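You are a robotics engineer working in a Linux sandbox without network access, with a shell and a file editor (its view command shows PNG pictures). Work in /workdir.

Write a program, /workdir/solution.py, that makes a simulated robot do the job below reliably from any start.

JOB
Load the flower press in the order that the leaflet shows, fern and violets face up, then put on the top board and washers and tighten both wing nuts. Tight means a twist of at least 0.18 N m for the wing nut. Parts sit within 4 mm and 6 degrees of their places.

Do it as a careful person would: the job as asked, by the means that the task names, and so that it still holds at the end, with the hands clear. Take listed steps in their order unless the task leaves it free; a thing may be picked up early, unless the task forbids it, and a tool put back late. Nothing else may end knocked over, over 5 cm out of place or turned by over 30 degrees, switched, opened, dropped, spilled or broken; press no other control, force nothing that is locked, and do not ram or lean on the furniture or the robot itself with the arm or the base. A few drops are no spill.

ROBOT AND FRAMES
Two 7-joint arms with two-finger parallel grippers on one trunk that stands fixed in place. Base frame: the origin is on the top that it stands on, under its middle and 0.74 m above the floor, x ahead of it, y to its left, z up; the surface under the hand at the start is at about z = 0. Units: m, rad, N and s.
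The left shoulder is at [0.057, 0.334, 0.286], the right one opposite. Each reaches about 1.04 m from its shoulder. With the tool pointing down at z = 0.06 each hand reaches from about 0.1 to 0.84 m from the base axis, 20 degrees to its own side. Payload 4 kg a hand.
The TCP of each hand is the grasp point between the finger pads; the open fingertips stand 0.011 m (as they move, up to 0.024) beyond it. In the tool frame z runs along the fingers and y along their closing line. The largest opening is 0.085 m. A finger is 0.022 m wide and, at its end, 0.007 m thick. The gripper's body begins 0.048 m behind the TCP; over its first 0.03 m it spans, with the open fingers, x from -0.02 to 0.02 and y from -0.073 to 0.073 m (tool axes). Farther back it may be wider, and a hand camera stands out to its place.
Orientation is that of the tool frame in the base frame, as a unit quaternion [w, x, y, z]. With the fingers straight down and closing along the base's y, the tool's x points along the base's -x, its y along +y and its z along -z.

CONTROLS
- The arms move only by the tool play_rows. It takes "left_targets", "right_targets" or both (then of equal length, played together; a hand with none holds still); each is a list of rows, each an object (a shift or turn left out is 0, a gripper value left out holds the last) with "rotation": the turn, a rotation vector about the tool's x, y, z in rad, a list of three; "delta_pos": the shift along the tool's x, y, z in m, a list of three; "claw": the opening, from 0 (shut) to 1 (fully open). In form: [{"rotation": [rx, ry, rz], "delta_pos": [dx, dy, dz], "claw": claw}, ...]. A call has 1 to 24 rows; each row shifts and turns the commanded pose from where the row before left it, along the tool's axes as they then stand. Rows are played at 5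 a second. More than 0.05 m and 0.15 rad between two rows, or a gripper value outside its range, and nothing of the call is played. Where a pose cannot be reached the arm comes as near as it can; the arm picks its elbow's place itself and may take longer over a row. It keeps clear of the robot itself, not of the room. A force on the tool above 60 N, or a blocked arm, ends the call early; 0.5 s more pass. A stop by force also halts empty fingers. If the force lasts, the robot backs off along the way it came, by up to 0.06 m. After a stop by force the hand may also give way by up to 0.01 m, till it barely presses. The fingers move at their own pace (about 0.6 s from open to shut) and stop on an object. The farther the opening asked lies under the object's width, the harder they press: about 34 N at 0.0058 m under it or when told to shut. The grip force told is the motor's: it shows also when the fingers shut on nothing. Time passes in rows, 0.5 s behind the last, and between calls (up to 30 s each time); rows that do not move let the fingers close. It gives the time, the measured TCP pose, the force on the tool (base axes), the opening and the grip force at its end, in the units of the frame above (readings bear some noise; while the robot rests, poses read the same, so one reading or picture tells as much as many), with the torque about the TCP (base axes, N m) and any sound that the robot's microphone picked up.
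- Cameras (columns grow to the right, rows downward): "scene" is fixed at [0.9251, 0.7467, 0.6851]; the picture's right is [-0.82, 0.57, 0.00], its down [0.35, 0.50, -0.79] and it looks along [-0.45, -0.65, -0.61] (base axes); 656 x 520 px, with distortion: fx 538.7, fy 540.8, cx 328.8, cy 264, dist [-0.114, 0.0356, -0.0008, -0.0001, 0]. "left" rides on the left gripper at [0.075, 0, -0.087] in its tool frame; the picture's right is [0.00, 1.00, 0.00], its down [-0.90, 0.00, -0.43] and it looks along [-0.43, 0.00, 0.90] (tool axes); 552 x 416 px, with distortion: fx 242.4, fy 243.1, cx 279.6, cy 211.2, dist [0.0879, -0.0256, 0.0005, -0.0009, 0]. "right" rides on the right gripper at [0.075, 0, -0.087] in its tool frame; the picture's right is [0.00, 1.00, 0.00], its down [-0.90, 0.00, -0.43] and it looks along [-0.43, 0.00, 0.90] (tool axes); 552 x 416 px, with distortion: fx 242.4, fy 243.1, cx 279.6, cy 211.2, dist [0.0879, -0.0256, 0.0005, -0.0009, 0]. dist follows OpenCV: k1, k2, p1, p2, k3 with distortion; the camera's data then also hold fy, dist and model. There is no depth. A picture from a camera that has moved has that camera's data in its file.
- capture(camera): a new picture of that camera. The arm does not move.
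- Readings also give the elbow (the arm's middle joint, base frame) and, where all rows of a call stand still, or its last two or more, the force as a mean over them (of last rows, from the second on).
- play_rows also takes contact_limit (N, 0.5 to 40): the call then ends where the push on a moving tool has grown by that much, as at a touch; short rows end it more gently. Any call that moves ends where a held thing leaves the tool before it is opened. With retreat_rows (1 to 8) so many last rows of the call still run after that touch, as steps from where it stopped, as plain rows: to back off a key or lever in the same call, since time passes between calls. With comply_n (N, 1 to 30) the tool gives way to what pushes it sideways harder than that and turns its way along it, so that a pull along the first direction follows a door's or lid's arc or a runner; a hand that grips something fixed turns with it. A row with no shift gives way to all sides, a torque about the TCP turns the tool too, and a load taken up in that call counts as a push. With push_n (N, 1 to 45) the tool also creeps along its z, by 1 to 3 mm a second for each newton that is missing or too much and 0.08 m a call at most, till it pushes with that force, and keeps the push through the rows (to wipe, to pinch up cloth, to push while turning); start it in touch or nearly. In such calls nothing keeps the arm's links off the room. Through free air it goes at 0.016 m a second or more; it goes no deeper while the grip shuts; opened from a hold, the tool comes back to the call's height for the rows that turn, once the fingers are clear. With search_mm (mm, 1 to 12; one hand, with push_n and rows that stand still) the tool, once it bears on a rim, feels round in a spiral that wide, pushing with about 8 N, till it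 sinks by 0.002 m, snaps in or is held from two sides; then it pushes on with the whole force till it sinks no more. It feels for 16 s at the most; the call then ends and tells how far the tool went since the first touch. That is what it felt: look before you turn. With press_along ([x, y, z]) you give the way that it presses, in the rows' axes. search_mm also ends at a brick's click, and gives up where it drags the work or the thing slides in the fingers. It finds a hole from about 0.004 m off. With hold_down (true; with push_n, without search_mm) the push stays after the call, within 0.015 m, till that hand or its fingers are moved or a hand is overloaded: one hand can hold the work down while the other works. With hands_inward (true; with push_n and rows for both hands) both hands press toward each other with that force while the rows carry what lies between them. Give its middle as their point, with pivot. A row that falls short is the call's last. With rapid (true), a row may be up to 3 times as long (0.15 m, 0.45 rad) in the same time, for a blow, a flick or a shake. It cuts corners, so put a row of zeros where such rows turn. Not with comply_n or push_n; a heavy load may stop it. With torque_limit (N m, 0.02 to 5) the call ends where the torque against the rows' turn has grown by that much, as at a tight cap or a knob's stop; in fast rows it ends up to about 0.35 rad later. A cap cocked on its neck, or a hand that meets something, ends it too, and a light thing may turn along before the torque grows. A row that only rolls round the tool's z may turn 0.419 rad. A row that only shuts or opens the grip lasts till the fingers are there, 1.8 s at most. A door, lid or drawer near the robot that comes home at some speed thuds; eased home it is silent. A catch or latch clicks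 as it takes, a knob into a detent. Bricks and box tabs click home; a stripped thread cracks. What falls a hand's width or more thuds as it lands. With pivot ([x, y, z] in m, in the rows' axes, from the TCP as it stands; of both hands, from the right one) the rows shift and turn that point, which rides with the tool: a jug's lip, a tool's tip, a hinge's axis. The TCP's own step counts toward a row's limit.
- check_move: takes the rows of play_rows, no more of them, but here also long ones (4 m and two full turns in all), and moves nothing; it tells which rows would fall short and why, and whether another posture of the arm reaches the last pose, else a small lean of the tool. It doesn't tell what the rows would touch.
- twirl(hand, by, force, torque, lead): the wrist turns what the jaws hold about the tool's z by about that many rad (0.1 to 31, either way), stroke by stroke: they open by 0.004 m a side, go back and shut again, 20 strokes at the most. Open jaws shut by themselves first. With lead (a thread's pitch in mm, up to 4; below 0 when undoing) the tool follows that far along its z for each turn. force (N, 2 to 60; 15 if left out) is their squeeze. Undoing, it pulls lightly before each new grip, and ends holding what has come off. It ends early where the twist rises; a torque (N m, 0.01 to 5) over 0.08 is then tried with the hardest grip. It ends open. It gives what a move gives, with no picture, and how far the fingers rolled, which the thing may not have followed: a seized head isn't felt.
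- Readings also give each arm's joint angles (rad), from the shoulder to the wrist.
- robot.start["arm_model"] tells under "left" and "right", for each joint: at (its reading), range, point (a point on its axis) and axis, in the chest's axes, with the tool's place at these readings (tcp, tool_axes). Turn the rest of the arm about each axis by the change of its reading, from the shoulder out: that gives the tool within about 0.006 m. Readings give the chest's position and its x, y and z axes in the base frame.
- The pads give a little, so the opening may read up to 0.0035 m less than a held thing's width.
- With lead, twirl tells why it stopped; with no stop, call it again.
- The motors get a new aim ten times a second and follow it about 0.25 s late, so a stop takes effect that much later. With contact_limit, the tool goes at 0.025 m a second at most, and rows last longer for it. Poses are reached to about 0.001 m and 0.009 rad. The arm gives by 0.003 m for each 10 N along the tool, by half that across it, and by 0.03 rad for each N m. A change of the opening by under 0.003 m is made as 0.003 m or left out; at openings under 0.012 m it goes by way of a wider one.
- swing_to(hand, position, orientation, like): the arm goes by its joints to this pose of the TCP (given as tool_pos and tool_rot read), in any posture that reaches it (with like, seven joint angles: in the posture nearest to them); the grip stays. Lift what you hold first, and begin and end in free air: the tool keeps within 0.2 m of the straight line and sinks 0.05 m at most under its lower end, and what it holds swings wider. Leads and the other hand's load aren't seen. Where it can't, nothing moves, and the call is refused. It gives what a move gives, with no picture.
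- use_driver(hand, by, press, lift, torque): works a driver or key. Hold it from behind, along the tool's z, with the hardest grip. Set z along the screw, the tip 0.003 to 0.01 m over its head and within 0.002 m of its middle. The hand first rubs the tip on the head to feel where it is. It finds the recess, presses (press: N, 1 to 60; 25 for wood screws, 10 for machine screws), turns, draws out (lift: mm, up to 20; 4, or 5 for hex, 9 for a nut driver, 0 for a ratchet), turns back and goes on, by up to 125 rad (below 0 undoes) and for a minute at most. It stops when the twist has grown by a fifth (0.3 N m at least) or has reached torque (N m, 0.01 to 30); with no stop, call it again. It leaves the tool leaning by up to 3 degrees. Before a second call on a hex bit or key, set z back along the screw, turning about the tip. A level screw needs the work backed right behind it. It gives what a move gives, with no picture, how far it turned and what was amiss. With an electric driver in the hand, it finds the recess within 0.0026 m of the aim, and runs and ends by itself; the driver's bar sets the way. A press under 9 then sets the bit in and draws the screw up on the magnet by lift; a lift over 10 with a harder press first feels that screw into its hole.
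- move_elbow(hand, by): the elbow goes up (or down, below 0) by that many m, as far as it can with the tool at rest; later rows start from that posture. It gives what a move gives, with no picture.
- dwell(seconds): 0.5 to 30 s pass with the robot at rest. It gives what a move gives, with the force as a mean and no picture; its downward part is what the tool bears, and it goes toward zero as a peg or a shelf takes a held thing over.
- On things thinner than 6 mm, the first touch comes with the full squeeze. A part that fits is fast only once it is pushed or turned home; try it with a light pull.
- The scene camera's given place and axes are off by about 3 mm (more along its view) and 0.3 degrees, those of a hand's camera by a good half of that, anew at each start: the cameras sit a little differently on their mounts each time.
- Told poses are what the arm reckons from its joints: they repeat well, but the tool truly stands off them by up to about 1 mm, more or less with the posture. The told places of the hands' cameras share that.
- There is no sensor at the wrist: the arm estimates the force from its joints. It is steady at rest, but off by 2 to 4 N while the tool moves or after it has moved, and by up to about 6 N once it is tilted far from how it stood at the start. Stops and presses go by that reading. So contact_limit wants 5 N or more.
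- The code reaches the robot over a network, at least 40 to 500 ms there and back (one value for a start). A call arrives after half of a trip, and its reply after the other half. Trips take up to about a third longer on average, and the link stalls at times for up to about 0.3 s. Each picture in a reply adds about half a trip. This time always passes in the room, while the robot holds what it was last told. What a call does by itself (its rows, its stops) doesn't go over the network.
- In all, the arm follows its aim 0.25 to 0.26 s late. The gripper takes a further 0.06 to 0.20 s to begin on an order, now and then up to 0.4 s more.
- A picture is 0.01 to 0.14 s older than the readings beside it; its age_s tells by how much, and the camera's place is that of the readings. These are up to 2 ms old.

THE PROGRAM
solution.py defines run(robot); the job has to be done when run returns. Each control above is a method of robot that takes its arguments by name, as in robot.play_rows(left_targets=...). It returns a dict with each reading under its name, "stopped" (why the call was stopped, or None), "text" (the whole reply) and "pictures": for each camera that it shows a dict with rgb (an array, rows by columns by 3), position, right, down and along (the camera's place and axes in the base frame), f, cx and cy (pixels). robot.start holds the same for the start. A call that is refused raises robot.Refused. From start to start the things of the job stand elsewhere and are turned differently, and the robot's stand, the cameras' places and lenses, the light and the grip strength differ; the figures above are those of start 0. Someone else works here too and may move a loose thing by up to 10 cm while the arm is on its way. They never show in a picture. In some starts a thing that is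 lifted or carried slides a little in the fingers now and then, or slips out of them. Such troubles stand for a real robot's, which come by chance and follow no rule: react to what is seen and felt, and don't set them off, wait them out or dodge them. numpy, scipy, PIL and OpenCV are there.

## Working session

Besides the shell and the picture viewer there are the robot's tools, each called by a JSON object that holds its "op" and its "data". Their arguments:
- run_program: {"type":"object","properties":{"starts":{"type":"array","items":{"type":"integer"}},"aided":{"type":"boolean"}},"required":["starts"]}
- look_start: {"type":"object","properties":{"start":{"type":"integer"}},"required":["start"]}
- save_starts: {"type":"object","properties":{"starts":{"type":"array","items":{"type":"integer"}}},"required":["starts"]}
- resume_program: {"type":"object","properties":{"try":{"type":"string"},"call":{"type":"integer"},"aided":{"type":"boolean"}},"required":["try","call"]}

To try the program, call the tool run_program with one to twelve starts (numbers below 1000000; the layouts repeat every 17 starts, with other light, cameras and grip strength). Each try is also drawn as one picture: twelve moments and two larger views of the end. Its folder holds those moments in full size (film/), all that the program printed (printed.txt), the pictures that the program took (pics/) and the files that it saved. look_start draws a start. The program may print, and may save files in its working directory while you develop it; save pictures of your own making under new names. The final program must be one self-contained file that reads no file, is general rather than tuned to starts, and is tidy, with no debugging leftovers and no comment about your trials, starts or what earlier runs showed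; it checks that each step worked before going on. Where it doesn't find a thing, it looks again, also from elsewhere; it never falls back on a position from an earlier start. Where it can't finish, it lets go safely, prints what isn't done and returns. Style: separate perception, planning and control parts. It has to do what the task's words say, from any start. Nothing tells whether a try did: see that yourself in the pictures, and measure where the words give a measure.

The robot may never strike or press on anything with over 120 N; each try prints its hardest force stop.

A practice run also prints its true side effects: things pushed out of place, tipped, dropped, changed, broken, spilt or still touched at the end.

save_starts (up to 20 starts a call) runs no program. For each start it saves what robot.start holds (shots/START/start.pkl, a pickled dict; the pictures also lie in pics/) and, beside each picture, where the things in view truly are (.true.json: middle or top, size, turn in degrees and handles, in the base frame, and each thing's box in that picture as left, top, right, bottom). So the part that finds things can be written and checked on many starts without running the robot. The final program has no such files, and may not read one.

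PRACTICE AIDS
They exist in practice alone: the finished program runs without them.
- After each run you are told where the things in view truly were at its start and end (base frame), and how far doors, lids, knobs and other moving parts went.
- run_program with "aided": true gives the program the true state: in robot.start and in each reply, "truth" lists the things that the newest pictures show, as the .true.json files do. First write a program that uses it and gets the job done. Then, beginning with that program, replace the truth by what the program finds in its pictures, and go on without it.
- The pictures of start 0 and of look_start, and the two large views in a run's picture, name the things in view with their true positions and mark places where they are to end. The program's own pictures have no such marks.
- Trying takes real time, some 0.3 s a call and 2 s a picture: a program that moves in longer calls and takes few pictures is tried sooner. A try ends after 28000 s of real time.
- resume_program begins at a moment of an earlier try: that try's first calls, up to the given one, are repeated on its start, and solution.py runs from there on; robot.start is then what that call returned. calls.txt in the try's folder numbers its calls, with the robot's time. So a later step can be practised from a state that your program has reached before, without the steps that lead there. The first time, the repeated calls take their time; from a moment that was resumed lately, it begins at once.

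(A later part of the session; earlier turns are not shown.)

```bash
cd /workdir; cat dev/exp9.py; cat src/21_grasps.py
```

```text
# ---- dev: washer on the bare table, with the real skills ----
def which():
    p=np.array(G['job'].scout.robot.start['left_tool_pos']); return min(IDS,key=lambda s:np.linalg.norm(p-IDS[s]))
def main(robot):
    job=Job(robot); job.persist(job.prepare); h=job.hands; L=job.layout
    job.scout.survey_racks(); arm=job.take_upright('washer',np.array([0.5,0,0]))
    cands=[np.array([x,y,0.]) for x in np.arange(0.25,0.72,0.02) for y in np.arange(-0.4,0.41,0.02)]
    def free(p):
        pts=p+np.vstack([ring(0.045,0),ring(0.02,0)])
        return L.ground_height(pts).max()<=0 and L.leaflet.to_local(p)[2]>0.15 and L.overhang(p)<-0.04
    spot=min((p for p in cands if free(p)),key=lambda p:np.linalg.norm(p-[0.5,0.1*arm.side,0]))
    def drop(arm):
        poses=[pose_for(arm.held,Body.level(*spot[:2],0.008,y)) for y in ALL_YAWS[::2]]
        o=begin(ranked([Option(arm,[raised(q,0.08)],[q]) for q in poses])); arm.go(o.work[0]); arm.let_go(); arm.rise(0.08)
    drop(arm); last=spot
    rng=np.random.default_rng(which()); V=list(itertools.product((0,0.1,0.2,0.45),(0.0003,-0.0002,-0.0015),(0.0,0.0142,0.0152))); rng.shuffle(V)
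    yaw0=arm.command[3]; w=0.018
    def st(): return f"z{(arm.pose[2]-G['z'])*1000:.1f} g{arm.gap*1000:.1f} f{arm.reading('finger_force')}"
    for pitch,hover,final in V:
        try:
            part=None
            for k in range(4):
                guess=Body.level(*last[:2],0,0,'washer'); h.scout.brass[:]=[guess]
                p1,p2=look_pairs(np.array([*last[:2],0.025,yaw0,0,0]))[0]; arm.go(p1,gap=0.065)
                with suppress(NotThere): part=h.measure_brass(arm,guess,p2)
                if part and part.kind=='washer' and part.tilt<0.2: break
                part=None; d=heading(yaw0+np.pi/2*(1+k)); p=np.array([*last[:2],0.035,yaw0,0,0])
                arm.go(raised(shifted(p,-0.02*d),0.03),gap=0.0); arm.go(shifted(p,-0.02*d)); arm.go(shifted(p,0.01*d),step=0.006); arm.rise(0.04)
            if part is None: T('### lost'); break
            c=last=part.position*[1,1,0]
            if np.linalg.norm(c-spot)>0.03:
                d=unit(spot-c); p=np.array([*c[:2],0.0235,np.arctan2(d[1],d[0])+np.pi/2,0,0]); p[3]=yaw0+wrap(p[3]-yaw0,np.pi)
                arm.go(raised(p,0.02),gap=0.0); arm.lower(raised(p,-0.003),step=0.002); arm.go(shifted(raised(arm.command,-0.001),spot-c),step=0.01); arm.rise(0.05); last=spot; T('### dragged'); continue
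            pose=np.array([c[0],c[1],0,yaw0,pitch,0]); A=tool_axes(pose); s=min((1,-1),key=lambda s:(A@[s*0.011,0,0])[2])
            corner=A@[s*0.011,0,fingertip_depth(w)]; back=(A@[s*(0.0085 if pitch<0.3 else 0.0098)*(pitch>0),0,fingertip_depth(w)])*[1,1,0]
            pose=shifted(pose,-back-corner[2]*UP)
            arm.go(raised(pose,0.03),gap=0.0235); arm.settle(raised(pose,0.008)); arm.lower(raised(pose,-0.009),step=0.0015)
            G['z']=z=arm.pose[2]+fingertip_depth(0.0165)-fingertip_depth(0.0235); goal=np.array([*pose[:2],z+hover,*pose[3:]])
            for _ in range(4):
                arm.go(goal)
                if hover<0 or abs(arm.pose[2]-goal[2])<0.0002: break
            log=[st()]
            for g in [0.0203,0.0172][:1 if final>0.0145 else 2]+[final]:
                arm.play([{'claw':g/MAX_GAP},{},{}])
            log.append(st()); out='ride' if arm.gap<0.001 or arm.pose[2]-z>0.0009 else 'flip' if arm.gap<0.005 else 'drop'
            if arm.gap>0.012:
                arm.hold(part,0.0)
                try:
                    arm.go(raised(arm.command,0.006),step=0.002); log.append(st()); arm.rise(0.06); arm.rise(-0.02); h.watch_held(arm); out='OK'; log.append(st())
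                    arm.go(shifted(raised(pose,0.003),spot-c)); last=spot
                except Trouble: pass
            arm.held=None; arm.set_gap(0.03); arm.command=arm.pose; arm.rise(0.04)
            T('###',out,pitch,hover,final,' | '.join(log)); print(out[0],end='')
        except Trouble as e: T('### trouble',e); arm.held=None; arm.command=arm.pose; arm.rise(0.03,gap=0.06)
G['main']=main


# ======================================================================================
# Planning: grasps and places to set things down
# ======================================================================================

POINTING_DOWN = np.diag([-1.0, 1.0, -1.0])
TIP_CLEARANCE = 0.001
PITCH_RANGE = np.radians([-42, 60])     # beyond it the hand's body or camera would meet the table
LEVEL_WINGS = np.radians(9)             # a steeper nut twists out of a grasp on its wing tips
TIP_BITE = 0.009                        # how far the fingertips reach past a nut's wing tips
FOOT_GRIP = 0.017                       # from a nut's foot to where a pad bears on both its wings
GENTLE_SQUEEZE = 0.0142                 # a harder one may flip a washer that the pads ride up on
SWEEP_GAP = 0.06
STOP_GAP = 0.006
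NUT_GAP = NUT_SPAN + 0.012              # at this opening the fingers go round a nut without touching it
FEELING_TURN = 0.6                      # how far the hand turns on to feel whether a nut is tight
ALL_YAWS = np.radians(np.arange(0, 360, 15))
SELF_RIGHTING = np.radians(24)          # a nut that is let go within this of upright stands up


@dataclass
class Grasp:
    pose: np.ndarray
    width: float
    opening: float
    cost: float = 0.0
    feel: bool = False                  # whether the fingertips have to find the ground by touch
    pinch: float = 0.0                  # how far up the thing's own axis the pads have it between them
    squeeze: float = 0.0                # the opening that is asked for in the end


def fingertip_points(*gaps):
    """Points on the lower edges of both fingers at these openings, in tool axes."""
    return np.array([(x, side * (gap / 2 + out), fingertip_depth(gap) - back) for gap in gaps for side in (1, -1)
                     for x in (-PAD_HALF_WIDTH, 0, PAD_HALF_WIDTH)
                     for out, back in ((0, 0), (0.007, 0), (0, 0.012), (0.010, 0.012), (0.013, 0.025))])


def clear_of_ground(grasp, layout, but=None):
    """Lifts a grasp till the fingers, open or shut, are above the ground. Returns by how much."""
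    points = tool_frame(grasp.pose).to_world(fingertip_points(*np.linspace(grasp.width, grasp.opening, 3)))
    lift = max(0.0, TIP_CLEARANCE - (points[:, 2] - layout.ground_height(points, but)).min())
    grasp.pose = raised(grasp.pose, lift)
    return lift


def flat_grasps(thing, width, underside, offsets, yaws, layout):
    """Grasps across a flat thing, with the fingertips a little under it where there is room.

    Where there is none, upright fingers would ride up onto it, so the hand leans and pinches with its pads' corners.
    """
    grasps = []
    for yaw, offset, pitch, spare in itertools.product(yaws, offsets, (0, 0.17, -0.17, 0.34, -0.34), (0.016, 0.008)):
        frame, corner = thing.moved(np.zeros(3), yaw * UP), PAD_HALF_WIDTH * abs(np.sin(pitch))
        tips = frame.to_world([-offset, 0, corner / 3 - underside - 0.0045])
        pose = tool_pose(tips, frame.axes @ POINTING_DOWN @ turn([0, pitch, 0]))
        grasp = Grasp(backed(pose, fingertip_depth(width)), width, width + spare)
        lift = clear_of_ground(grasp, layout, thing)
        grasp.feel = lift + corner / 3 > 0.002 + underside / 2
        if grasp.feel and thing.kind == "washer":
            grasp.pose = shifted(grasp.pose, -np.sign(pitch) * (PAD_HALF_WIDTH - 0.0022) * frame.axes[:, 0])
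            grasp.squeeze = GENTLE_SQUEEZE
            lift += clear_of_ground(grasp, layout)
        grasp.cost = 4000 * lift + 500 * abs(offset - offsets[0]) + 8 * ((spare < 0.01) != grasp.feel)
        grasp.cost += 180 - 350 * abs(pitch) + 20 * (pitch < 0) if grasp.feel else 90 * abs(pitch)
        if lift - 2 * corner / 3 < 0.005 + max(underside, WASHER_THICKNESS):
            grasps.append(grasp)
    return grasps


def layer_grasps(layer, layout):
    """The top board is taken a little off its middle, so that the camera sees its end."""
    length, width, thickness = LAYER_SIZE[layer.kind]
    offsets = (length - LAYER_SIZE["vent card"][0]) / 2 + np.arange(0, 0.07, 0.012)
    return flat_grasps(layer, width, thickness, offsets, (0, np.pi), layout)


def washer_grasps(washer, layout):
    return flat_grasps(washer, 2 * WASHER_RADIUS, 0.0, [0.0], ALL_YAWS, layout)


def upright_pitch(held):
    """The tool's pitch at which a nut that is held by its wing tips stands upright."""
    return np.arctan2(held.axes[0, 2], -held.axes[2, 2])


def by_its_foot(held):
    return abs(held.axes[1, 2]) > 0.7


def tip_grasps(nut, layout):
    """Grasps on both wing tips, if these are level. For a lying nut the hand leans the way that stands it up."""
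    if abs(nut.axes[2, 0]) > np.sin(LEVEL_WINGS):
        return []
    upright, depth, grasps = nut.tilt < 0.1, fingertip_depth(NUT_SPAN), []
    tips = nut.to_world([[side * NUT_SPAN / 2, 0, WING_TIP_HEIGHT] for side in (1, -1)])
    pitches = np.radians(np.arange(-20, 21, 10) if upright else np.arange(-40, 41, 10))
    offsets = [0.0] if upright else np.arange(-7.5, 8, 1.5) / 1000
    for side, pitch, offset in itertools.product((1, -1), pitches, offsets):
        pose = np.array([*tips.mean(axis=0), nut.yaw + side * np.pi / 2, pitch, 0])
        pose = shifted(pose, -tool_axes(pose) @ [offset, 0, depth - TIP_BITE])
        grasp = Grasp(pose, NUT_SPAN, NUT_SPAN + 0.011, pinch=WING_TIP_HEIGHT)
        clear_of_ground(grasp, layout)
        frame = tool_frame(grasp.pose)
        on_pads = frame.to_local(tips)
        margin = min(depth - on_pads[:, 2].max(), PAD_HALF_WIDTH - np.abs(on_pads[:, 0]).max())
        needed = upright_pitch(nut.seen_from(frame))
        left_over = abs(needed - np.clip(needed, *PITCH_RANGE))
        if margin > 0.0012:
            grasp.cost = 150 * abs(needed) if upright else 70 + 20 * (left_over > SELF_RIGHTING)
            grasp.cost += 150 * max(0.0, 1 - margin / 0.005) ** 2 + 500 * abs(offset)
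            grasps.append(grasp)
    return grasps


def foot_grasps(nut, layout):
    """Grasps on a nut that lies on its side, between its foot and the hollow of its wings."""
    if abs(nut.tilt - np.pi / 2) > 0.27:
        return []
    slope, depth, grasps = np.arcsin(nut.axes[2, 0]), fingertip_depth(FOOT_GRIP), []
    contacts = nut.to_world([(side * PAD_HALF_WIDTH, 0, FOOT_GRIP) for side in (1, -1)] + [(0, 0, 0)])
    for side, skew, spare in itertools.product((1, -1), (0, -0.15, 0.15, -0.21, 0.21), (0.013, 0.009)):
        yaw = np.arctan2(*(side * nut.axes[1::-1, 2])) - np.pi / 2
        pitch = skew - slope * np.sign(heading(yaw) @ nut.axes[:, 0])
        pose = np.array([*nut.to_world(FOOT_GRIP / 2 * UP), yaw, pitch, 0])
        grasp = Grasp(backed(pose, depth - 0.005), FOOT_GRIP, FOOT_GRIP + spare, pinch=FOOT_GRIP / 2)
        clear_of_ground(grasp, layout)
        margin = depth - tool_frame(grasp.pose).to_local(contacts)[:, 2].max()
        if margin > 0.0008:
            grasp.cost = 60 * max(0.0, 1 - margin / 0.004) ** 2 + 8 * (spare < 0.01) + 50 * abs(skew)
            grasps.append(grasp)
    return grasps


def sweeps(nut, layout):
    """(cost, start, end) of ways to push a nut with one finger from an awkward place onto open, level ground."""
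    middle, ways = middle_of(nut), []
    for bearing, distance in itertools.product(np.radians(np.arange(0, 360, 20)), (0.02, 0.03, 0.045, 0.08)):
        along = heading(bearing)
        goal = middle + distance * along
        track = layout.ground_height(np.linspace(middle, goal, 6))
        if np.ptp(layout.ground_height(goal + np.vstack([ring(0.028, 0), ring(0.016, 0)]))) or np.diff(track).max() > 0:
            continue
        strain = min(reach_strain(side, np.array([*goal, 0, 0, 0])) for side in SIDES.values())
        for side, pitch in itertools.product((1, -1), (0, 0.3, -0.3, 0.6, -0.6)):
            start = np.array([*(middle + 0.005 * along), bearing + side * np.pi / 2, pitch, 0])
            tips = tool_axes(start) @ [-0.006 * np.sign(pitch), 0, fingertip_depth(SWEEP_GAP)]
            start, push = shifted(start, -tips - 0.01 * UP), (distance + 0.012) * along
            lift = max(clear_of_ground(Grasp(shifted(start, share * push), SWEEP_GAP, SWEEP_GAP), layout)
                       for share in np.linspace(0, 1, 6))
            if lift < 0.0135 + PAD_HALF_WIDTH * abs(np.sin(pitch)) / 2:
                start = raised(start, lift)
                ways.append((4000 * lift + 300 * distance + 3 * strain, start, shifted(start, push)))
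    return ways


def brass_grasps(part, layout):
    if part.kind == "washer":
        return washer_grasps(part, layout)
    return tip_grasps(part, layout) + foot_grasps(part, layout)


def tip_hold(held):
    """How a nut that one hand holds by its foot is to sit in the other hand, whose camera faces the first."""
    across = np.array([np.sign(held.axes[2, 1]), 0, 0])
    depth = fingertip_depth(NUT_SPAN) - TIP_BITE + WING_TIP_HEIGHT
    return Body(depth * UP, np.column_stack([np.cross(across, -UP), across, -UP]), held.kind)


def meeting_poses(giver_side):
    """(cost, pose) for the hand that takes a nut over in the air, each hand leaning to its own side."""
    return [(150 * z + 30 * abs(swing) + 40 * abs(pitch + 0.8),
             np.array([x, y, z, giver_side * np.pi / 2 + swing, pitch, 0]))
            for x, y, z in itertools.product((0.4, 0.5, 0.6), (-0.15, 0.0, 0.15), (0.11, 0.17, 0.26))
            for swing in (0, -0.5, 0.5) for pitch in (-0.8, -0.55, -1.05)]


def resting(pose, held, gap, layout):
    """This pose, lowered or lifted till the held thing or the fingers just clear the ground."""
    frame = tool_frame(pose)
    points = np.vstack([frame.to_world(fingertip_points(gap, gap + 0.012)), corners_of(held.carried_by(frame))])
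    return raised(pose, 0.0003 - (points[:, 2] - layout.ground_height(points)).min())


def free_spots(layout, others, across=RAILS_MIDDLE):
    """(place, yaw) on a line along each rack, clear of the layers and of these points."""
    spots = [(rack.to_world([across, y, 0]), rack.yaw) for rack in layout.racks for y in (-0.123, -0.041, 0.041, 0.123)]
    taken = [layer.position for layer in layout.layers] + list(others)
    return [spot for spot in spots if all(np.linalg.norm(spot[0] - point) > 0.06 for point in taken)]


def flat_set_downs(held, layout, others):
    """(cost, pose) of ways to lay a layer across the rails, or a washer on one, where the fingers can take it again."""
    if held.kind == "washer":
        spots = [spot for rail in RAILS for spot in free_spots(layout, others, rail)]
        yaws, top = (np.pi / 2, -np.pi / 2), RAIL_TOP
    else:
        spots, yaws, top = free_spots(layout, others), (0, np.pi), RAIL_TOP + LAYER_SIZE[held.kind][2]
    return [(0.0, pose_for(held, Body.level(*spot[:2], top, yaw + turned))) for spot, yaw in spots for turned in yaws]


def nut_set_downs(held, gap, layout, others):
    """(cost, pose) of ways to stand a held nut up, or else to lay it on its side."""
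    needed = upright_pitch(held)
    reached = np.clip(needed, *PITCH_RANGE)
    pitches = [(60 * abs(needed - pitch), pitch) for pitch in reached - np.sign(needed) * np.radians([0, 5, 10, 15])
               if abs(needed - pitch) < SELF_RIGHTING]
    pitches += [(60, needed - np.sign(needed) * np.pi / 2)] if abs(needed) > 0.8 else []
    if by_its_foot(held):
        pitches = [(0, 0.0)]
    options, spots = [], [spot for spot, _ in free_spots(layout, others)]
    for (cost, pitch), yaw, spot in itertools.product(pitches, np.radians(np.arange(0, 360, 20)), spots):
        pose = np.array([0, 0, 0, yaw, pitch, 0])
        pose = resting(shifted(pose, spot - tool_axes(pose) @ middle_of(held)), held, gap, layout)
        fall = corners_of(held.carried_by(tool_frame(pose)))[:, 2].min() - spot[2]
        options.append((cost + 3000 * fall, pose))
    return options


def look_pairs(grasp_pose):
    """Pairs of poses for two views of what lies at a grasp, the second of them straight behind the grasp."""
    axes = tool_axes(grasp_pose)
    behind = backed(grasp_pose, 0.065)
    offsets = [(-0.07, 0), (-0.045, 0.06), (-0.045, -0.06), (0.01, 0.07), (0.01, -0.07)]
    shifts = [axes @ [x, y, -0.005] for x, y in offsets]
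    return [[shifted(behind, [*shift[:2], max(shift[2], 0.0)]), behind] for shift in shifts]


def press_lookout(press, yaw):
    """A pose along the press from which the hand sees both its sides and at least one end."""
    return np.array([*press.position[:2], TRAVEL_HEIGHT, yaw, 0, 0])


def cross_lookouts(press):
    """Poses across the press, from which the hand sees both its ends past a held layer."""
    return [np.array([*(press.position + back * heading(yaw))[:2], 0.15, yaw, 0, 0])
            for back in (CAMERA_OFFSET[0], 0.045) for yaw in (press.yaw + np.pi / 2, press.yaw - np.pi / 2)]


def stop_poses(layout, stud):
    """Poses for fingers that keep the press from turning along with the nut on this stud.

    They stand beside the far end of the top board, on the side that it would swing to.
    """
    away = unit((layout.press.position - stud) * [1, 1, 0])
    aside, poses = np.cross(away, UP), []
    for yaw, pitch in itertools.product(layout.press.yaw + ALL_YAWS, (0, 0.25, -0.25, 0.5, -0.5)):
        pose = np.array([0, 0, 0, yaw, pitch, 0])
        points = fingertip_points(STOP_GAP) @ tool_axes(pose).T
        points = points[np.argsort(points @ aside)]
        bearing = points[points[:, 2] < points[:, 2].min() + 0.014][0]
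        place = layout.press.position * [1, 1, 0] + 0.082 * away + (LAYER_SIZE["top board"][1] / 2 + 0.0025) * aside
        if (bearing - points[0]) @ aside < 0.004:
            poses.append(shifted(pose, place + (layout.stack_top - 0.014) * UP - [*bearing[:2], points[:, 2].min()]))
    return poses


def nut_strokes(nut, seat, side):
    """(cost, first pose, poses of a stroke) for turning a nut on its stud, with the pads on both sides of its hub."""
    hub = [*nut.position[:2], seat + 0.0045 + fingertip_depth(2 * HUB_RADIUS)]
    strokes = []
    for last in ALL_YAWS:
        stroke = [np.array([*hub, last + angle, 0, 0]) for angle in np.linspace(np.pi, -FEELING_TURN, 8)]
        off_centre = abs(reference_posture(side, stroke[3][None])[4][0] % (2 * np.pi) - np.pi)
        if off_centre < 1.0:
            strokes.append((40 * off_centre, np.array([*hub, last + (nut.yaw - last) % np.pi, 0, 0]), stroke))
    return strokes


def turning_sweep(side, stud):
    """Capsules round an arm that looks at the nut on this stud and turns it."""
    poses = np.array([[*(stud + height * UP), 0, 0, 0] for height in (0.012, 0.085)])
    capsules = [(stud + 0.05 * UP, stud + 0.09 * UP, 0.065), (stud + 0.11 * UP, stud + 0.17 * UP, 0.101)]
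    for elbow, wrist in zip(*reference_posture(side, poses)[:2]):
        capsules += [(stud, wrist, 0.047), (wrist, elbow, 0.047), (elbow, shoulder(side), 0.047)]
    return capsules
```

```bash
cd /workdir; cat src/30_control.py
```

```text
# ======================================================================================
# Control: the arms
# ======================================================================================

MAX_ROWS = 24
TOUCH_FORCE = 7.0
PRELOAD = 0.0007                     # how far under the ground sliding fingertips are aimed
TIGHT_TWIST = 0.35                   # twice what the job asks for, as the reading is rough
LOOSE_TWIST = 0.10
FEELING_STEP = 0.08
MOST_STROKES = 24
MOST_OPTIONS = 30
PARK_BEARING, PARK_DISTANCE = 0.8, 0.38
PARK_JOINTS = [-PARK_BEARING, 0.16, 0.0, 1.51, 0.0, 1.47, 0.0]


def rows_along(poses):
    """Rows for play_rows that lead through these poses."""
    axes = tool_axes(poses)
    return [{"delta_pos": (axes[i].T @ (poses[i + 1, :3] - poses[i, :3])).tolist(),
             "rotation": Rotation.from_matrix(axes[i].T @ axes[i + 1]).as_rotvec().tolist()}
            for i in range(len(poses) - 1)]


class Arm:
    """One arm with its camera. Rows are relative to the commanded pose, so that pose is tracked here."""

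    def __init__(self, robot, name, readings, layout):
        self.robot, self.name, self.readings, self.layout = robot, name, readings, layout
        self.side = SIDES[name]
        self.kinematics = Kinematics(readings["arm_model"][name], readings["chest position"])
        self.offset = np.zeros(3)       # from the tool's readings to where its camera's told place puts it
        self.command = np.zeros(6)
        self.command = self.pose
        self.mount = np.zeros(6)        # how the camera sits off its told place
        self.held = None                # what the fingers hold, in tool axes
        self.parked = False
        self.attempt = 0                # how often the present step has failed
        self.other = None

    def reading(self, name):
        return self.readings[f"{self.name}_{name}"]

    @property
    def pose(self):
        w, x, y, z = self.reading("tool_rot")
        axes = Rotation.from_quat([x, y, z, w]).as_matrix()
        return tool_pose(self.reading("tool_pos") + self.offset, axes, self.command[3])

    @property
    def frame(self):
        return tool_frame(self.pose)

    @property
    def gap(self):
        return self.reading("finger_gap")

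    @property
    def grips(self):
        return self.reading("finger_force") > 3

    @property
    def twist(self):
        return self.reading("wrist_torque")[2]

    @property
    def joints(self):
        return np.array(self.reading("joint angles"))

    @property
    def roll(self):
        return np.pi - self.joints[6]

    def capsules(self):
        """The arm as it stands, for the other arm to keep clear of."""
        frame, root, spheres = self.frame, shoulder(self.side), hand_spheres(self.gap)[:-4]
        elbow, wrist = np.array(self.reading("elbow")), frame.to_world([0, 0, -HAND_LENGTH])
        links = [(root * [1, 1, 0], root, 0.048), (root, elbow, 0.047), (elbow, wrist, 0.047),
                 (wrist, frame.to_world([0, 0, -0.17]), 0.047)]
        return links + [(at, at, radius) for at, radius in zip(frame.to_world(spheres[:, :3]), spheres[:, 3])]

    def planner(self, gap=None, alone=False):
        """A planner for this arm; alone, it assumes that the other arm will be parked."""
        others, root = self.other.capsules(), shoulder(-self.side)
        if alone:
            others = [others[0], (root, root + [0.09, 0.0, 0.41], 0.05)]
        load = self.held if self.held and self.held.kind in LAYER_SIZE else None
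        return Planner(self.side, self.kinematics, self.layout, others, gap or self.gap, load)

    def look(self):
        view = View(self.robot.capture(camera=self.name)["pictures"][self.name])
        view.tool = TOOL_IN_CAMERA.carried_by(view.camera)
        correction = 0.5 * (view.tool.position - self.pose[:3])
        self.offset, self.command = self.offset + correction, shifted(self.command, correction)
        view.camera = view.camera.moved(self.mount[:3], self.mount[3:])
        return view.behind(*(view.tool.to_world(part) for part in finger_parts(self.gap)))

    def call(self, control, **arguments):
        try:
            reply = getattr(self.robot, control)(**arguments)
        except self.robot.Refused as refusal:
            raise Trouble(f"the {self.name} arm refused {control}: {refusal}") from refusal
        self.readings.update(reply)
        stopped = reply["stopped"] or ""
        arm = self.other if f"{self.other.name} hand" in stopped else self
        if arm.held and "left the tool" in stopped:
            kind, arm.held, self.command = arm.held.kind, None, self.pose
            raise Trouble(f"the {kind} slipped out of the {arm.name} hand")
        return reply

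    def play(self, rows, **options):
        return self.call("play_rows", **{f"{self.name}_targets": rows}, **options)

    def move(self, waypoints, gap=None, step=ROW_SHIFT, **options):
        """Moves along straight legs. Returns why the move was stopped, or None."""
        self.parked = False
        poses = path_poses([self.command, *waypoints], step)
        if len(poses) == 1:
            poses = np.array([self.command, waypoints[-1]])
        rows = rows_along(poses)
        if gap is not None:
            rows[0]["claw"] = gap / MAX_GAP
        for first in range(0, len(rows), MAX_ROWS):
            stopped = self.play(rows[first:first + MAX_ROWS], **options)["stopped"]
            self.command = poses[min(first + MAX_ROWS, len(rows))].copy()
            error = self.pose - self.command
            if stopped or np.linalg.norm(error[:3]) > 0.012 or np.abs(error[3:]).max() > 0.06:
                self.command = self.pose
                return stopped or "it fell short"
        self.command += error * np.repeat([0.9 if np.linalg.norm(error[:3]) > 0.0015 else 0.5, 0.3], 3)
        return None

    def go(self, *poses, gap=None, **options):
        """Goes straight through these nearby poses."""
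        stopped = self.move([near_to(self.command, pose) for pose in poses], gap, **options)
        if stopped:
            raise Trouble(f"the {self.name} arm was stopped: {stopped}")

    def rise(self, height, gap=None):
        self.go(raised(self.command, height), gap=gap)

    def get_clear(self):
        """Lifts the hand off the table, aslant if the way straight up is barred."""
        for aside in [np.zeros(3), *ring(0.04, 0, 8)]:
            goal = shifted(self.command, aside + (TRAVEL_HEIGHT - self.command[2]) * UP)
            if self.command[2] < TRAVEL_HEIGHT - 0.015 and (not aside.any() or self.can_follow([goal])):
                self.move([goal])

    def settle(self, pose):
        """Goes to a nearby pose as exactly as the arm can."""
        for _ in range(5):
            self.go(pose)
            error = self.pose - near_to(self.command, pose)
            if np.linalg.norm(error[:2]) < 0.0005 and abs(error[3]) < 0.006:
                break

    def lower(self, pose, step=0.005):
        """Goes down to a nearby pose, but stops at a touch. Returns how far above that pose it is."""
        self.move([near_to(self.command, pose)], step=step, contact_limit=TOUCH_FORCE)
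        return self.pose[2] - pose[2]

    def feel_round(self):
        """Presses down lightly and searches in a spiral till what the hand holds sinks in."""
        self.play([{}, {}], push_n=4, search_mm=5, press_along=(-UP @ self.frame.axes).tolist())
        self.command = self.pose

    def can_follow(self, waypoints):
        """Asks the robot whether the arm would get along this way."""
        coarseness = max(1.0, path_rows([self.command, *waypoints]) / 18)
        poses = path_poses([self.command, *waypoints], ROW_SHIFT * coarseness, ROW_TURN * coarseness)
        return len(poses) == 1 or "every row is in reach" in self.robot.check_move(
            **{f"{self.name}_targets": rows_along(poses)})["text"]

    def approaches(self, free, work=(), gap=None, alone=False):
        return self.planner(max(self.gap, gap or 0.0), alone).approaches(self.command, self.joints, free, work)

    def travel(self, *free, work=(), gap=None):
        """Goes to the first of these poses by a free way, and such that it can go on to the others and to the work."""
        self.lift_elbow()
        for waypoints in self.approaches(free, work, gap):
            if self.can_follow(waypoints):
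                stopped = self.move(waypoints, gap)
                if stopped:
                    raise Trouble(f"the {self.name} arm was stopped: {stopped}")
                return
        raise NoWay(f"the {self.name} arm finds no free way")

    def lift_elbow(self):
        """Brings an elbow that has swung aside back up."""
        sag = reference_posture(self.side, self.pose[None])[0][0] - self.reading("elbow")
        if np.linalg.norm(sag) > 0.08 and sag[2] > 0.01 and self.pose[2] > 0.08:
            self.call("move_elbow", hand=self.name, by=float(sag[2]))
            self.command = self.pose

    def park(self, on_its_own=False):
        """Takes the hand up and aside, out of the other hand's way and of the scene camera's view."""
        if self.parked:
            return
        bearing = self.side * PARK_BEARING
        place = (shoulder(self.side) + PARK_DISTANCE * heading(bearing)) * [1, 1, 0] + HIGH_TRAVEL * UP
        for roll in (np.clip(self.roll, 2.0, 2 * np.pi - 2.0), np.pi, self.roll):
            with suppress(NoWay):
                self.travel(np.array([*place, bearing + self.side * roll, 0, 0]))
                self.parked = True
                return
        if on_its_own or self.other.parked:
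            self.swing_to(np.array([*place, bearing + self.side * np.pi, 0, 0]))
            self.parked = True
        else:
            self.other.park(on_its_own=True)
            self.park()

    def swing_to(self, pose):
        """Gets out of a posture from which no way is found: up above everything, then over by the joints."""
        self.move([raised(self.command, max(0.0, HIGH_TRAVEL - self.command[2]))])
        if self.command[2] < HIGH_TRAVEL - 0.03:
            raise NoWay(f"the {self.name} arm cannot get out of the way")
        x, y, z, w = Rotation.from_matrix(tool_axes(pose)).as_quat()
        self.call("swing_to", hand=self.name, position=pose[:3].tolist(), orientation=[w, x, y, z], like=PARK_JOINTS)
        self.command = self.pose

    def set_gap(self, gap):
        self.play([{"claw": gap / MAX_GAP}])

    def shut(self, width, squeeze=0.0, pause=0):
        """Closes the fingers on something of this width, in small steps so as not to knock it away."""
        gaps = max(squeeze, width - 0.0043) + 0.0031 * np.arange(3, -1, -1)
        gaps = [*gaps[gaps < self.gap - 0.003], squeeze]
        self.play([row for gap in gaps for row in [{"claw": gap / MAX_GAP}] + [{}] * pause])
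        self.play([{}, {}])

    def straddle(self, grasp):
        """Goes down to a grasp from just above it, with open fingers."""
        self.go(raised(grasp.pose, 0.022), gap=grasp.opening)
        self.settle(raised(grasp.pose, 0.022))
        if self.lower(raised(grasp.pose, 0.003 * grasp.feel)) > 0.003:
            self.rise(0.05)
            raise Trouble("the fingers met something")

    def close_on(self, grasp, thing):
        """Takes hold. For a thin thing on level ground, the fingertips slide on that ground as they shut."""
        self.straddle(grasp)
        if grasp.feel:
            self.lower(raised(grasp.pose, -0.009), step=0.0015)
            self.rise(fingertip_depth(grasp.width) - fingertip_depth(grasp.opening) - PRELOAD)
        self.shut(grasp.width, grasp.squeeze, pause=3 * grasp.feel)
        self.hold(thing, grasp.pinch)
        if grasp.feel:
            self.go(raised(self.command, 0.006), step=0.002)
        if abs(self.gap - grasp.width) > 0.004 or not self.grips:
            self.held = None
            self.set_gap(grasp.opening)
            self.rise(0.05)
            raise Trouble("the fingers did not shut on it squarely")

    def take_over(self, pose, width):
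        """Goes in along the fingers and shuts them on what the other hand holds."""
        self.settle(backed(pose, 0.035))
        blocked = self.move([near_to(self.command, pose)], step=0.005, contact_limit=TOUCH_FORCE)
        if not blocked:
            self.shut(width)
        if blocked or abs(self.gap - width) > 0.003:
            self.set_gap(width + 0.014)
            self.go(backed(self.command, 0.07))
            raise Trouble("the hand did not get hold of what the other one offered")

    def sweep(self, start, end):
        """Goes down round a thing with open fingers and pushes it along the ground."""
        self.go(raised(start, 0.022))
        if self.lower(start) < 0.003:
            self.move([near_to(self.command, end)], step=0.005, contact_limit=TOUCH_FORCE)
            self.go(shifted(self.command, 0.004 * unit(start[:3] - end[:3])))
        self.rise(0.06)

    def spin(self, angle, gap=None, step=0.4, **options):
        """Sets the fingers, then turns them clockwise about their axis. Returns why that was stopped, or None."""
        count = int(np.ceil(abs(angle) / step))
        rows = [{"claw": gap / MAX_GAP}] if gap is not None else []
        stopped = self.play(rows + [{"rotation": [0.0, 0.0, angle / count]}] * count, **options)["stopped"]
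        self.command[3] -= angle / 2 if stopped else angle
        if stopped:
            self.command = self.pose
        return stopped

    def feels_tight(self, room, idle):
        """Turns on against a nut in small steps. Returns whether it bears well over the twist that is asked for."""
        twists = [0.0]
        for _ in range(int(room / FEELING_STEP)):
            self.spin(FEELING_STEP)
            twists.append(self.twist - idle)
            if twists[-1] > 1.5 * TIGHT_TWIST or min(twists[-2:]) > TIGHT_TWIST:
                return True
            if len(twists) > 3 and np.mean(twists[-3:]) < LOOSE_TWIST:
                break
        return False

    def turn_tight(self, first_stroke):
        """Turns the nut between the fingers by half turns, pushing its wings, till it is tight."""
        last_yaw, idle = self.command[3] - first_stroke, [self.twist]
        for _ in range(MOST_STROKES):
            if self.command[3] < last_yaw + 0.1:
                if self.spin(self.command[3] - last_yaw - np.pi, NUT_GAP):
                    raise Trouble("the hand cannot turn back round the wing nut")
                idle.append(self.twist)
            resisted = self.spin(self.command[3] - last_yaw, 0.0, torque_limit=TIGHT_TWIST)
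            if self.gap < HUB_RADIUS:
                raise NotThere("there is no wing nut between the fingers")
            if resisted or self.gap > 2 * HUB_RADIUS + 0.0015 or self.twist - np.median(idle) > 2 * LOOSE_TWIST:
                if self.feels_tight(self.command[3] - last_yaw + FEELING_TURN, np.median(idle)):
                    return
            else:
                idle.append(self.twist)
        raise Trouble("the wing nut does not get tight")

    def hold(self, thing, pinch):
        """Notes what the fingers have shut on; they have centred it."""
        held = thing.seen_from(self.frame)
        held.position = held.position - [0, held.to_world(pinch * UP)[1], 0]
        if thing.kind == "washer":
            held = held.moved(np.zeros(3), np.arctan2(*(held.axes.T @ [-1, 0, 0])[1::-1]) * UP)
        elif thing.kind == "wing nut" and by_its_foot(held):
            flat = np.cross(UP, held.axes.T @ [0, np.sign(held.axes[1, 2]), 0])
            held = held.moved(pinch * UP, flat).moved(-pinch * UP, np.zeros(3))
        self.held = held

    def note_miss(self):
        """The held part has come down on a stud's tip, which tells how far from the camera it really is."""
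        part = self.held.carried_by(self.frame)
        ray = middle_of(part) - self.frame.to_world(CAMERA_OFFSET)
        part.position = part.position + ray / ray[2] * np.clip(STUD_TOP - 0.0005 - part.position[2], -0.005, 0.005)
        self.held = part.seen_from(self.frame)

    def let_go(self, spare=0.014):
        self.held = None
        self.set_gap(min(MAX_GAP, self.gap + spare))
        self.play([{}])


@dataclass(eq=False)
class Option:
    """One way to do a step. It begins at the first of the free poses and goes on to those at the work."""
    arm: Arm
    free: list
    work: list = field(default_factory=list)
    cost: float = 0.0
    gap: float = None
    detail: object = None


def ranked(options, together=False):
    """Yields the options whose poses the arms can take, the best first.

    Each new attempt at a step favours other arms and yaws than the one before.
    """
    @cache
    def planner(arm, gap):
        return arm.planner(gap, alone=not together)

    def price(option):
        arm = option.arm
        poses = option.free + option.work
        variety = 8 * min(arm.attempt, 3) * np.cos(poses[-1][3] + arm.side + 2.4 * arm.attempt)
        return (option.cost + variety + planner(arm, option.gap).effort(arm.command, arm.roll, option.free or poses[:1])
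                + reach_strain(arm.side, poses[-1]) + 15 * (arm.parked and not arm.other.parked))

    for option in sorted(options, key=price):
        checks = planner(option.arm, option.gap)
        if all(checks.allows(np.array(poses), poses is option.work) for poses in (option.free, option.work) if poses):
            yield option


def feasible(options, together=False):
    """Yields those of these options that the arm has a way to. It does not try again near where it has failed."""
    failed = []
    for option in options:
        arm, ends = option.arm, np.array(option.free + option.work)[[0, -1]]
        if any(other is arm and all(map(alike, ends, poses)) for other, poses in failed):
            continue
        if (next(arm.approaches(option.free, option.work, option.gap, not (together or arm.other.parked)), None)
                if option.free else arm.planner(option.gap).can_work(arm.command, arm.joints, option.work)):
            yield option
        failed.append((arm, ends))
        if len(failed) > MOST_OPTIONS:
            return


def begin(options, together=False):
    """Takes an arm to the beginning of the first of these options that it can get to, and returns that one.

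    The other arm is parked first, unless the two are to work together.
    """
    for option in feasible(options, together):
        with suppress(NoWay):
            if not together:
                option.arm.other.park()
            option.arm.travel(*option.free, work=option.work, gap=option.gap)
            return option
    raise NoWay("no arm can get there")
```

```bash
cd /workdir; ls -d runs/035* runs/034* runs/033*; for f in runs/035_*/trace.txt; do echo == $f; grep '###' $f | awk '{ $1="";$2="";$3="";$4=""; print}' | awk '$2>=0.2' | sort -k2,2 -k3,3 -k4,4 | cut -c1-130; done | head -90; grep -n "def fingertip_depth" -A8 src/*.py
```

```text
runs/033_start0
runs/033_start3
runs/033_start4
runs/033_start5
runs/034_start0
runs/034_start3
runs/034_start4
runs/034_start5
runs/035_start0
runs/035_start3
runs/035_start4
runs/035_start5
== runs/035_start0/trace.txt
    OK 0.2 -0.0002 0.0 z-0.3 g23.2 f0.0 | z-0.0 g16.0 f34.0 | z5.7 g16.0 f34.1 | z45.8 g16.0 f33.5
    OK 0.2 -0.0002 0.0142 z-0.4 g23.6 f0.2 | z-0.0 g16.0 f16.9 | z6.1 g16.0 f17.2 | z45.7 g16.0 f19.5
    OK 0.2 -0.0002 0.0152 z-0.4 g23.6 f0.0 | z-0.1 g16.4 f3.8 | z6.3 g16.4 f3.3 | z45.7 g16.4 f3.7
    OK 0.2 -0.0015 0.0 z-0.3 g23.6 f0.2 | z-0.2 g16.0 f31.2 | z4.8 g16.0 f31.6 | z44.5 g16.0 f32.1
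    OK 0.2 -0.0015 0.0142 z-0.4 g23.6 f0.0 | z-0.0 g16.4 f19.3 | z4.3 g16.4 f19.8 | z44.9 g16.4 f19.7
    OK 0.2 -0.0015 0.0152 z-0.4 g23.2 f0.1 | z-0.2 g16.4 f11.8 | z4.7 g16.4 f11.5 | z44.3 g16.4 f11.3
    ride 0.2 0.0003 0.0 z0.3 g23.6 f0.1 | z0.9 g0.0 f24.4
    OK 0.2 0.0003 0.0152 z0.5 g23.2 f0.1 | z0.8 g15.2 f0.1 | z6.7 g15.2 f0.0 | z46.8 g15.2 f0.0
    OK 0.45 -0.0002 0.0 z-0.7 g23.2 f0.0 | z-0.4 g16.0 f33.5 | z5.8 g16.0 f33.5 | z45.2 g16.0 f33.8
    OK 0.45 -0.0002 0.0142 z-0.3 g23.6 f0.1 | z-0.0 g16.4 f19.3 | z5.7 g16.4 f19.3 | z45.6 g16.4 f19.2
    OK 0.45 -0.0002 0.0152 z-0.3 g23.6 f0.0 | z-0.0 g16.4 f2.5 | z6.4 g15.2 f0.0 | z45.9 g15.2 f0.1
    OK 0.45 -0.0015 0.0 z-0.4 g23.6 f0.0 | z-0.0 g16.4 f30.3 | z4.2 g16.4 f29.5 | z44.4 g16.4 f30.0
    OK 0.45 -0.0015 0.0142 z-0.5 g23.2 f0.0 | z-0.4 g16.4 f19.2 | z4.1 g16.4 f18.4 | z44.0 g16.4 f18.1
    OK 0.45 -0.0015 0.0152 z-0.5 g24.0 f0.4 | z-0.4 g16.4 f2.6 | z3.9 g15.6 f0.0 | z44.4 g15.6 f0.0
    OK 0.45 0.0003 0.0 z0.3 g23.6 f0.1 | z-0.2 g16.0 f34.1 | z6.6 g16.0 f33.6 | z45.6 g16.0 f33.3
    drop 0.45 0.0003 0.0142 z0.2 g23.6 f0.0 | z0.2 g16.4 f19.4 | z6.4 g16.4 f19.2
    OK 0.45 0.0003 0.0152 z0.5 g23.6 f0.0 | z0.6 g15.6 f0.2 | z7.0 g15.6 f0.0 | z46.1 g15.6 f0.0
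== runs/035_start3/trace.txt
    ride 0.2 -0.0002 0.0 z-0.5 g23.7 f0.3 | z1.0 g0.0 f32.6
    OK 0.2 -0.0002 0.0142 z-0.4 g24.0 f0.0 | z0.5 g15.2 f0.1 | z6.7 g15.2 f0.1 | z45.2 g15.2 f0.1
    OK 0.2 -0.0002 0.0152 z-0.2 g23.2 f0.1 | z0.6 g15.2 f0.8 | z6.2 g15.2 f0.1 | z46.1 g15.2 f0.1
    ride 0.2 -0.0015 0.0 z-0.4 g23.7 f0.5 | z1.0 g0.0 f33.1
    OK 0.2 -0.0015 0.0142 z-0.5 g23.7 f0.0 | z0.5 g15.2 f0.8 | z4.4 g14.7 f0.0 | z44.9 g14.7 f0.1
    OK 0.2 -0.0015 0.0152 z-0.3 g23.2 f0.0 | z0.4 g15.7 f1.0 | z4.5 g15.2 f0.1 | z44.7 g15.2 f0.0
    ride 0.2 0.0003 0.0 z0.7 g23.2 f0.1 | z0.9 g0.0 f32.3
    OK 0.2 0.0003 0.0142 z0.3 g23.7 f0.0 | z0.9 g14.1 f0.2 | z6.9 g13.6 f0.1 | z46.1 g13.6 f0.1
    OK 0.2 0.0003 0.0152 z0.5 g23.7 f0.0 | z0.8 g15.7 f0.0 | z6.6 g15.7 f0.1 | z46.4 g15.7 f0.1
    ride 0.45 -0.0002 0.0 z-0.4 g23.7 f0.0 | z-0.2 g0.0 f34.4
    OK 0.45 -0.0002 0.0142 z0.9 g23.7 f0.0 | z1.1 g14.1 f0.5 | z6.8 g14.1 f0.1 | z46.0 g14.1 f0.1
    OK 0.45 -0.0002 0.0152 z-0.4 g23.7 f0.1 | z-0.2 g15.2 f0.1 | z5.8 g15.2 f0.1 | z45.7 g15.2 f0.1
    ride 0.45 -0.0015 0.0 z-0.4 g23.7 f0.0 | z0.8 g0.0 f32.8
    OK 0.45 -0.0015 0.0142 z-0.4 g23.7 f0.3 | z-0.2 g14.7 f1.0 | z4.9 g14.4 f0.0 | z44.3 g14.4 f0.1
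    OK 0.45 -0.0015 0.0152 z-0.4 g23.7 f0.1 | z0.7 g14.7 f0.0 | z4.1 g14.7 f0.1 | z44.6 g14.7 f0.0
    ride 0.45 0.0003 0.0 z-0.1 g23.7 f0.0 | z1.1 g0.0 f32.8
    OK 0.45 0.0003 0.0142 z0.4 g23.2 f0.0 | z1.1 g14.4 f0.2 | z6.8 g14.1 f0.0 | z46.4 g14.1 f0.0
    OK 0.45 0.0003 0.0152 z0.4 g23.2 f0.1 | z0.4 g15.2 f0.1 | z6.6 g15.2 f0.1 | z46.3 g15.2 f0.1
== runs/035_start4/trace.txt
    OK 0.2 -0.0002 0.0 z-0.3 g23.1 f0.0 | z-0.0 g16.0 f21.6 | z6.0 g16.0 f21.8 | z46.3 g16.0 f21.9
    OK 0.2 -0.0002 0.0142 z-0.4 g24.1 f0.0 | z-0.1 g16.3 f3.4 | z6.1 g16.3 f3.5 | z45.9 g16.3 f3.9
    OK 0.2 -0.0002 0.0152 z-0.2 g23.5 f0.2 | z0.1 g16.3 f2.3 | z6.3 g16.3 f2.2 | z45.9 g16.3 f2.0
    OK 0.2 -0.0015 0.0 z-0.3 g23.5 f0.1 | z0.1 g16.3 f21.6 | z5.0 g16.3 f21.6 | z45.2 g16.3 f21.6
    OK 0.2 -0.0015 0.0142 z-0.5 g24.1 f0.1 | z-0.3 g16.3 f21.9 | z4.9 g16.3 f21.8 | z44.8 g16.3 f22.0
    OK 0.2 -0.0015 0.0152 z-0.3 g23.5 f0.1 | z-0.1 g16.3 f9.8 | z4.6 g16.3 f9.8 | z44.4 g16.3 f10.2
    ride 0.2 0.0003 0.0 z0.6 g23.5 f0.1 | z1.1 g0.0 f12.4
    OK 0.2 0.0003 0.0142 z0.6 g23.5 f0.1 | z0.7 g15.3 f1.0 | z6.5 g14.3 f0.1 | z46.2 g14.3 f0.1
    OK 0.2 0.0003 0.0152 z-0.0 g24.1 f0.1 | z0.3 g16.3 f2.0 | z6.5 g16.3 f1.8 | z46.8 g16.3 f2.8
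    OK 0.45 -0.0002 0.0 z-0.4 g23.5 f0.0 | z-0.2 g16.3 f21.7 | z5.2 g16.3 f22.0 | z45.4 g16.3 f21.8
    OK 0.45 -0.0002 0.0142 z-0.1 g23.1 f0.1 | z0.1 g16.3 f3.4 | z6.0 g16.3 f3.2 | z45.0 g16.3 f3.8
    OK 0.45 -0.0002 0.0152 z-0.4 g23.1 f0.0 | z-0.2 g16.3 f1.4 | z5.6 g16.3 f2.0 | z46.1 g16.3 f2.2
    ride 0.45 -0.0015 0.0 z-0.4 g23.1 f0.1 | z0.6 g0.0 f12.2
    OK 0.45 -0.0015 0.0142 z-0.4 g23.1 f0.0 | z-0.1 g16.3 f21.9 | z4.3 g16.3 f21.2 | z44.3 g16.3 f21.8
    OK 0.45 -0.0015 0.0152 z-0.4 g23.1 f0.4 | z-0.2 g16.3 f12.0 | z4.9 g16.3 f11.7 | z44.5 g16.3 f12.3
    OK 0.45 0.0003 0.0 z0.3 g23.5 f0.1 | z-0.2 g16.3 f22.0 | z5.6 g16.3 f21.7 | z46.3 g16.0 f21.5
    OK 0.45 0.0003 0.0142 z0.3 g23.1 f0.1 | z0.2 g15.6 f1.7 | z6.7 g14.3 f0.0 | z46.5 g14.3 f0.0
    OK 0.45 0.0003 0.0152 z-0.2 g23.5 f0.0 | z-0.0 g16.3 f1.3 | z6.0 g16.3 f0.9 | z46.1 g16.3 f1.1
== runs/035_start5/trace.txt
    OK 0.2 -0.0002 0.0 z-0.6 g23.9 f0.3 | z0.1 g16.1 f43.8 | z5.6 g16.1 f44.3 | z45.7 g16.1 f44.2
    OK 0.2 -0.0002 0.0142 z-0.4 g23.6 f0.1 | z-0.0 g16.1 f18.9 | z5.6 g16.1 f18.9 | z45.4 g16.1 f18.4
    OK 0.2 -0.0002 0.0152 z-0.5 g23.6 f0.0 | z-0.2 g16.4 f3.6 | z6.4 g16.4 f4.7 | z45.5 g16.4 f4.8
    drop 0.2 -0.0015 0.0 z-0.3 g23.6 f0.1 | z0.3 g16.1 f32.5 | z4.5 g16.1 f33.3
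    drop 0.2 -0.0015 0.0142 z-0.4 g23.6 f0.0 | z-0.1 g16.1 f17.5
    ride 0.2 0.0003 0.0 z0.1 g23.9 f0.1 | z1.3 g0.0 f33.3
    OK 0.2 0.0003 0.0152 z-0.2 g23.6 f0.1 | z0.1 g16.4 f7.4 | z6.3 g16.4 f7.6 | z45.4 g16.4 f7.4
    OK 0.45 -0.0002 0.0 z-0.5 g23.6 f0.1 | z-0.2 g16.1 f43.8 | z5.6 g16.1 f44.2 | z45.4 g16.1 f43.8
    OK 0.45 -0.0002 0.0142 z-0.4 g23.9 f0.0 | z-0.3 g16.1 f16.0 | z5.2 g16.1 f16.7 | z45.6 g16.1 f16.4
    OK 0.45 -0.0002 0.0152 z-0.4 g23.6 f0.0 | z-0.2 g16.4 f2.5 | z5.5 g16.4 f2.4 | z45.7 g16.4 f1.7
    ride 0.45 -0.0015 0.0 z-0.3 g23.2 f0.0 | z0.6 g0.0 f33.5
    OK 0.45 -0.0015 0.0142 z-0.6 g23.6 f0.0 | z-0.3 g16.4 f19.3 | z4.6 g16.4 f19.5 | z44.2 g16.4 f19.3
    OK 0.45 -0.0015 0.0152 z-0.4 g23.2 f0.6 | z-0.3 g16.4 f9.6 | z3.9 g16.4 f9.2 | z45.2 g16.4 f9.3
    ride 0.45 0.0003 0.0 z0.4 g23.6 f0.1 | z0.8 g0.0 f34.0
    OK 0.45 0.0003 0.0142 z-0.3 g23.6 f0.0 | z-0.1 g16.4 f19.7 | z6.4 g16.4 f19.6 | z45.4 g16.4 f20.3
    OK 0.45 0.0003 0.0152 z-0.5 g23.2 f0.0 | z-0.3 g16.4 f2.3 | z6.5 g16.4 f3.2 | z45.6 g16.4 f3.1
src/00_common.py:135:def fingertip_depth(gap):
src/00_common.py-136-    """How far the fingertips stand beyond the TCP at this opening."""
src/00_common.py-137-    return np.interp(gap, [0.0, 0.017, 0.036, 0.050, 0.064, 0.075, 0.085],
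src/00_common.py-138-                     [0.0240, 0.0242, 0.0229, 0.0210, 0.0178, 0.0145, 0.0108])
src/00_common.py-139-
src/00_common.py-140-
src/00_common.py-141-@dataclass(eq=False)
src/00_common.py-142-class Body:
src/00_common.py-143-    """The pose of a thing: a point of it and its axes (as columns)."""
```

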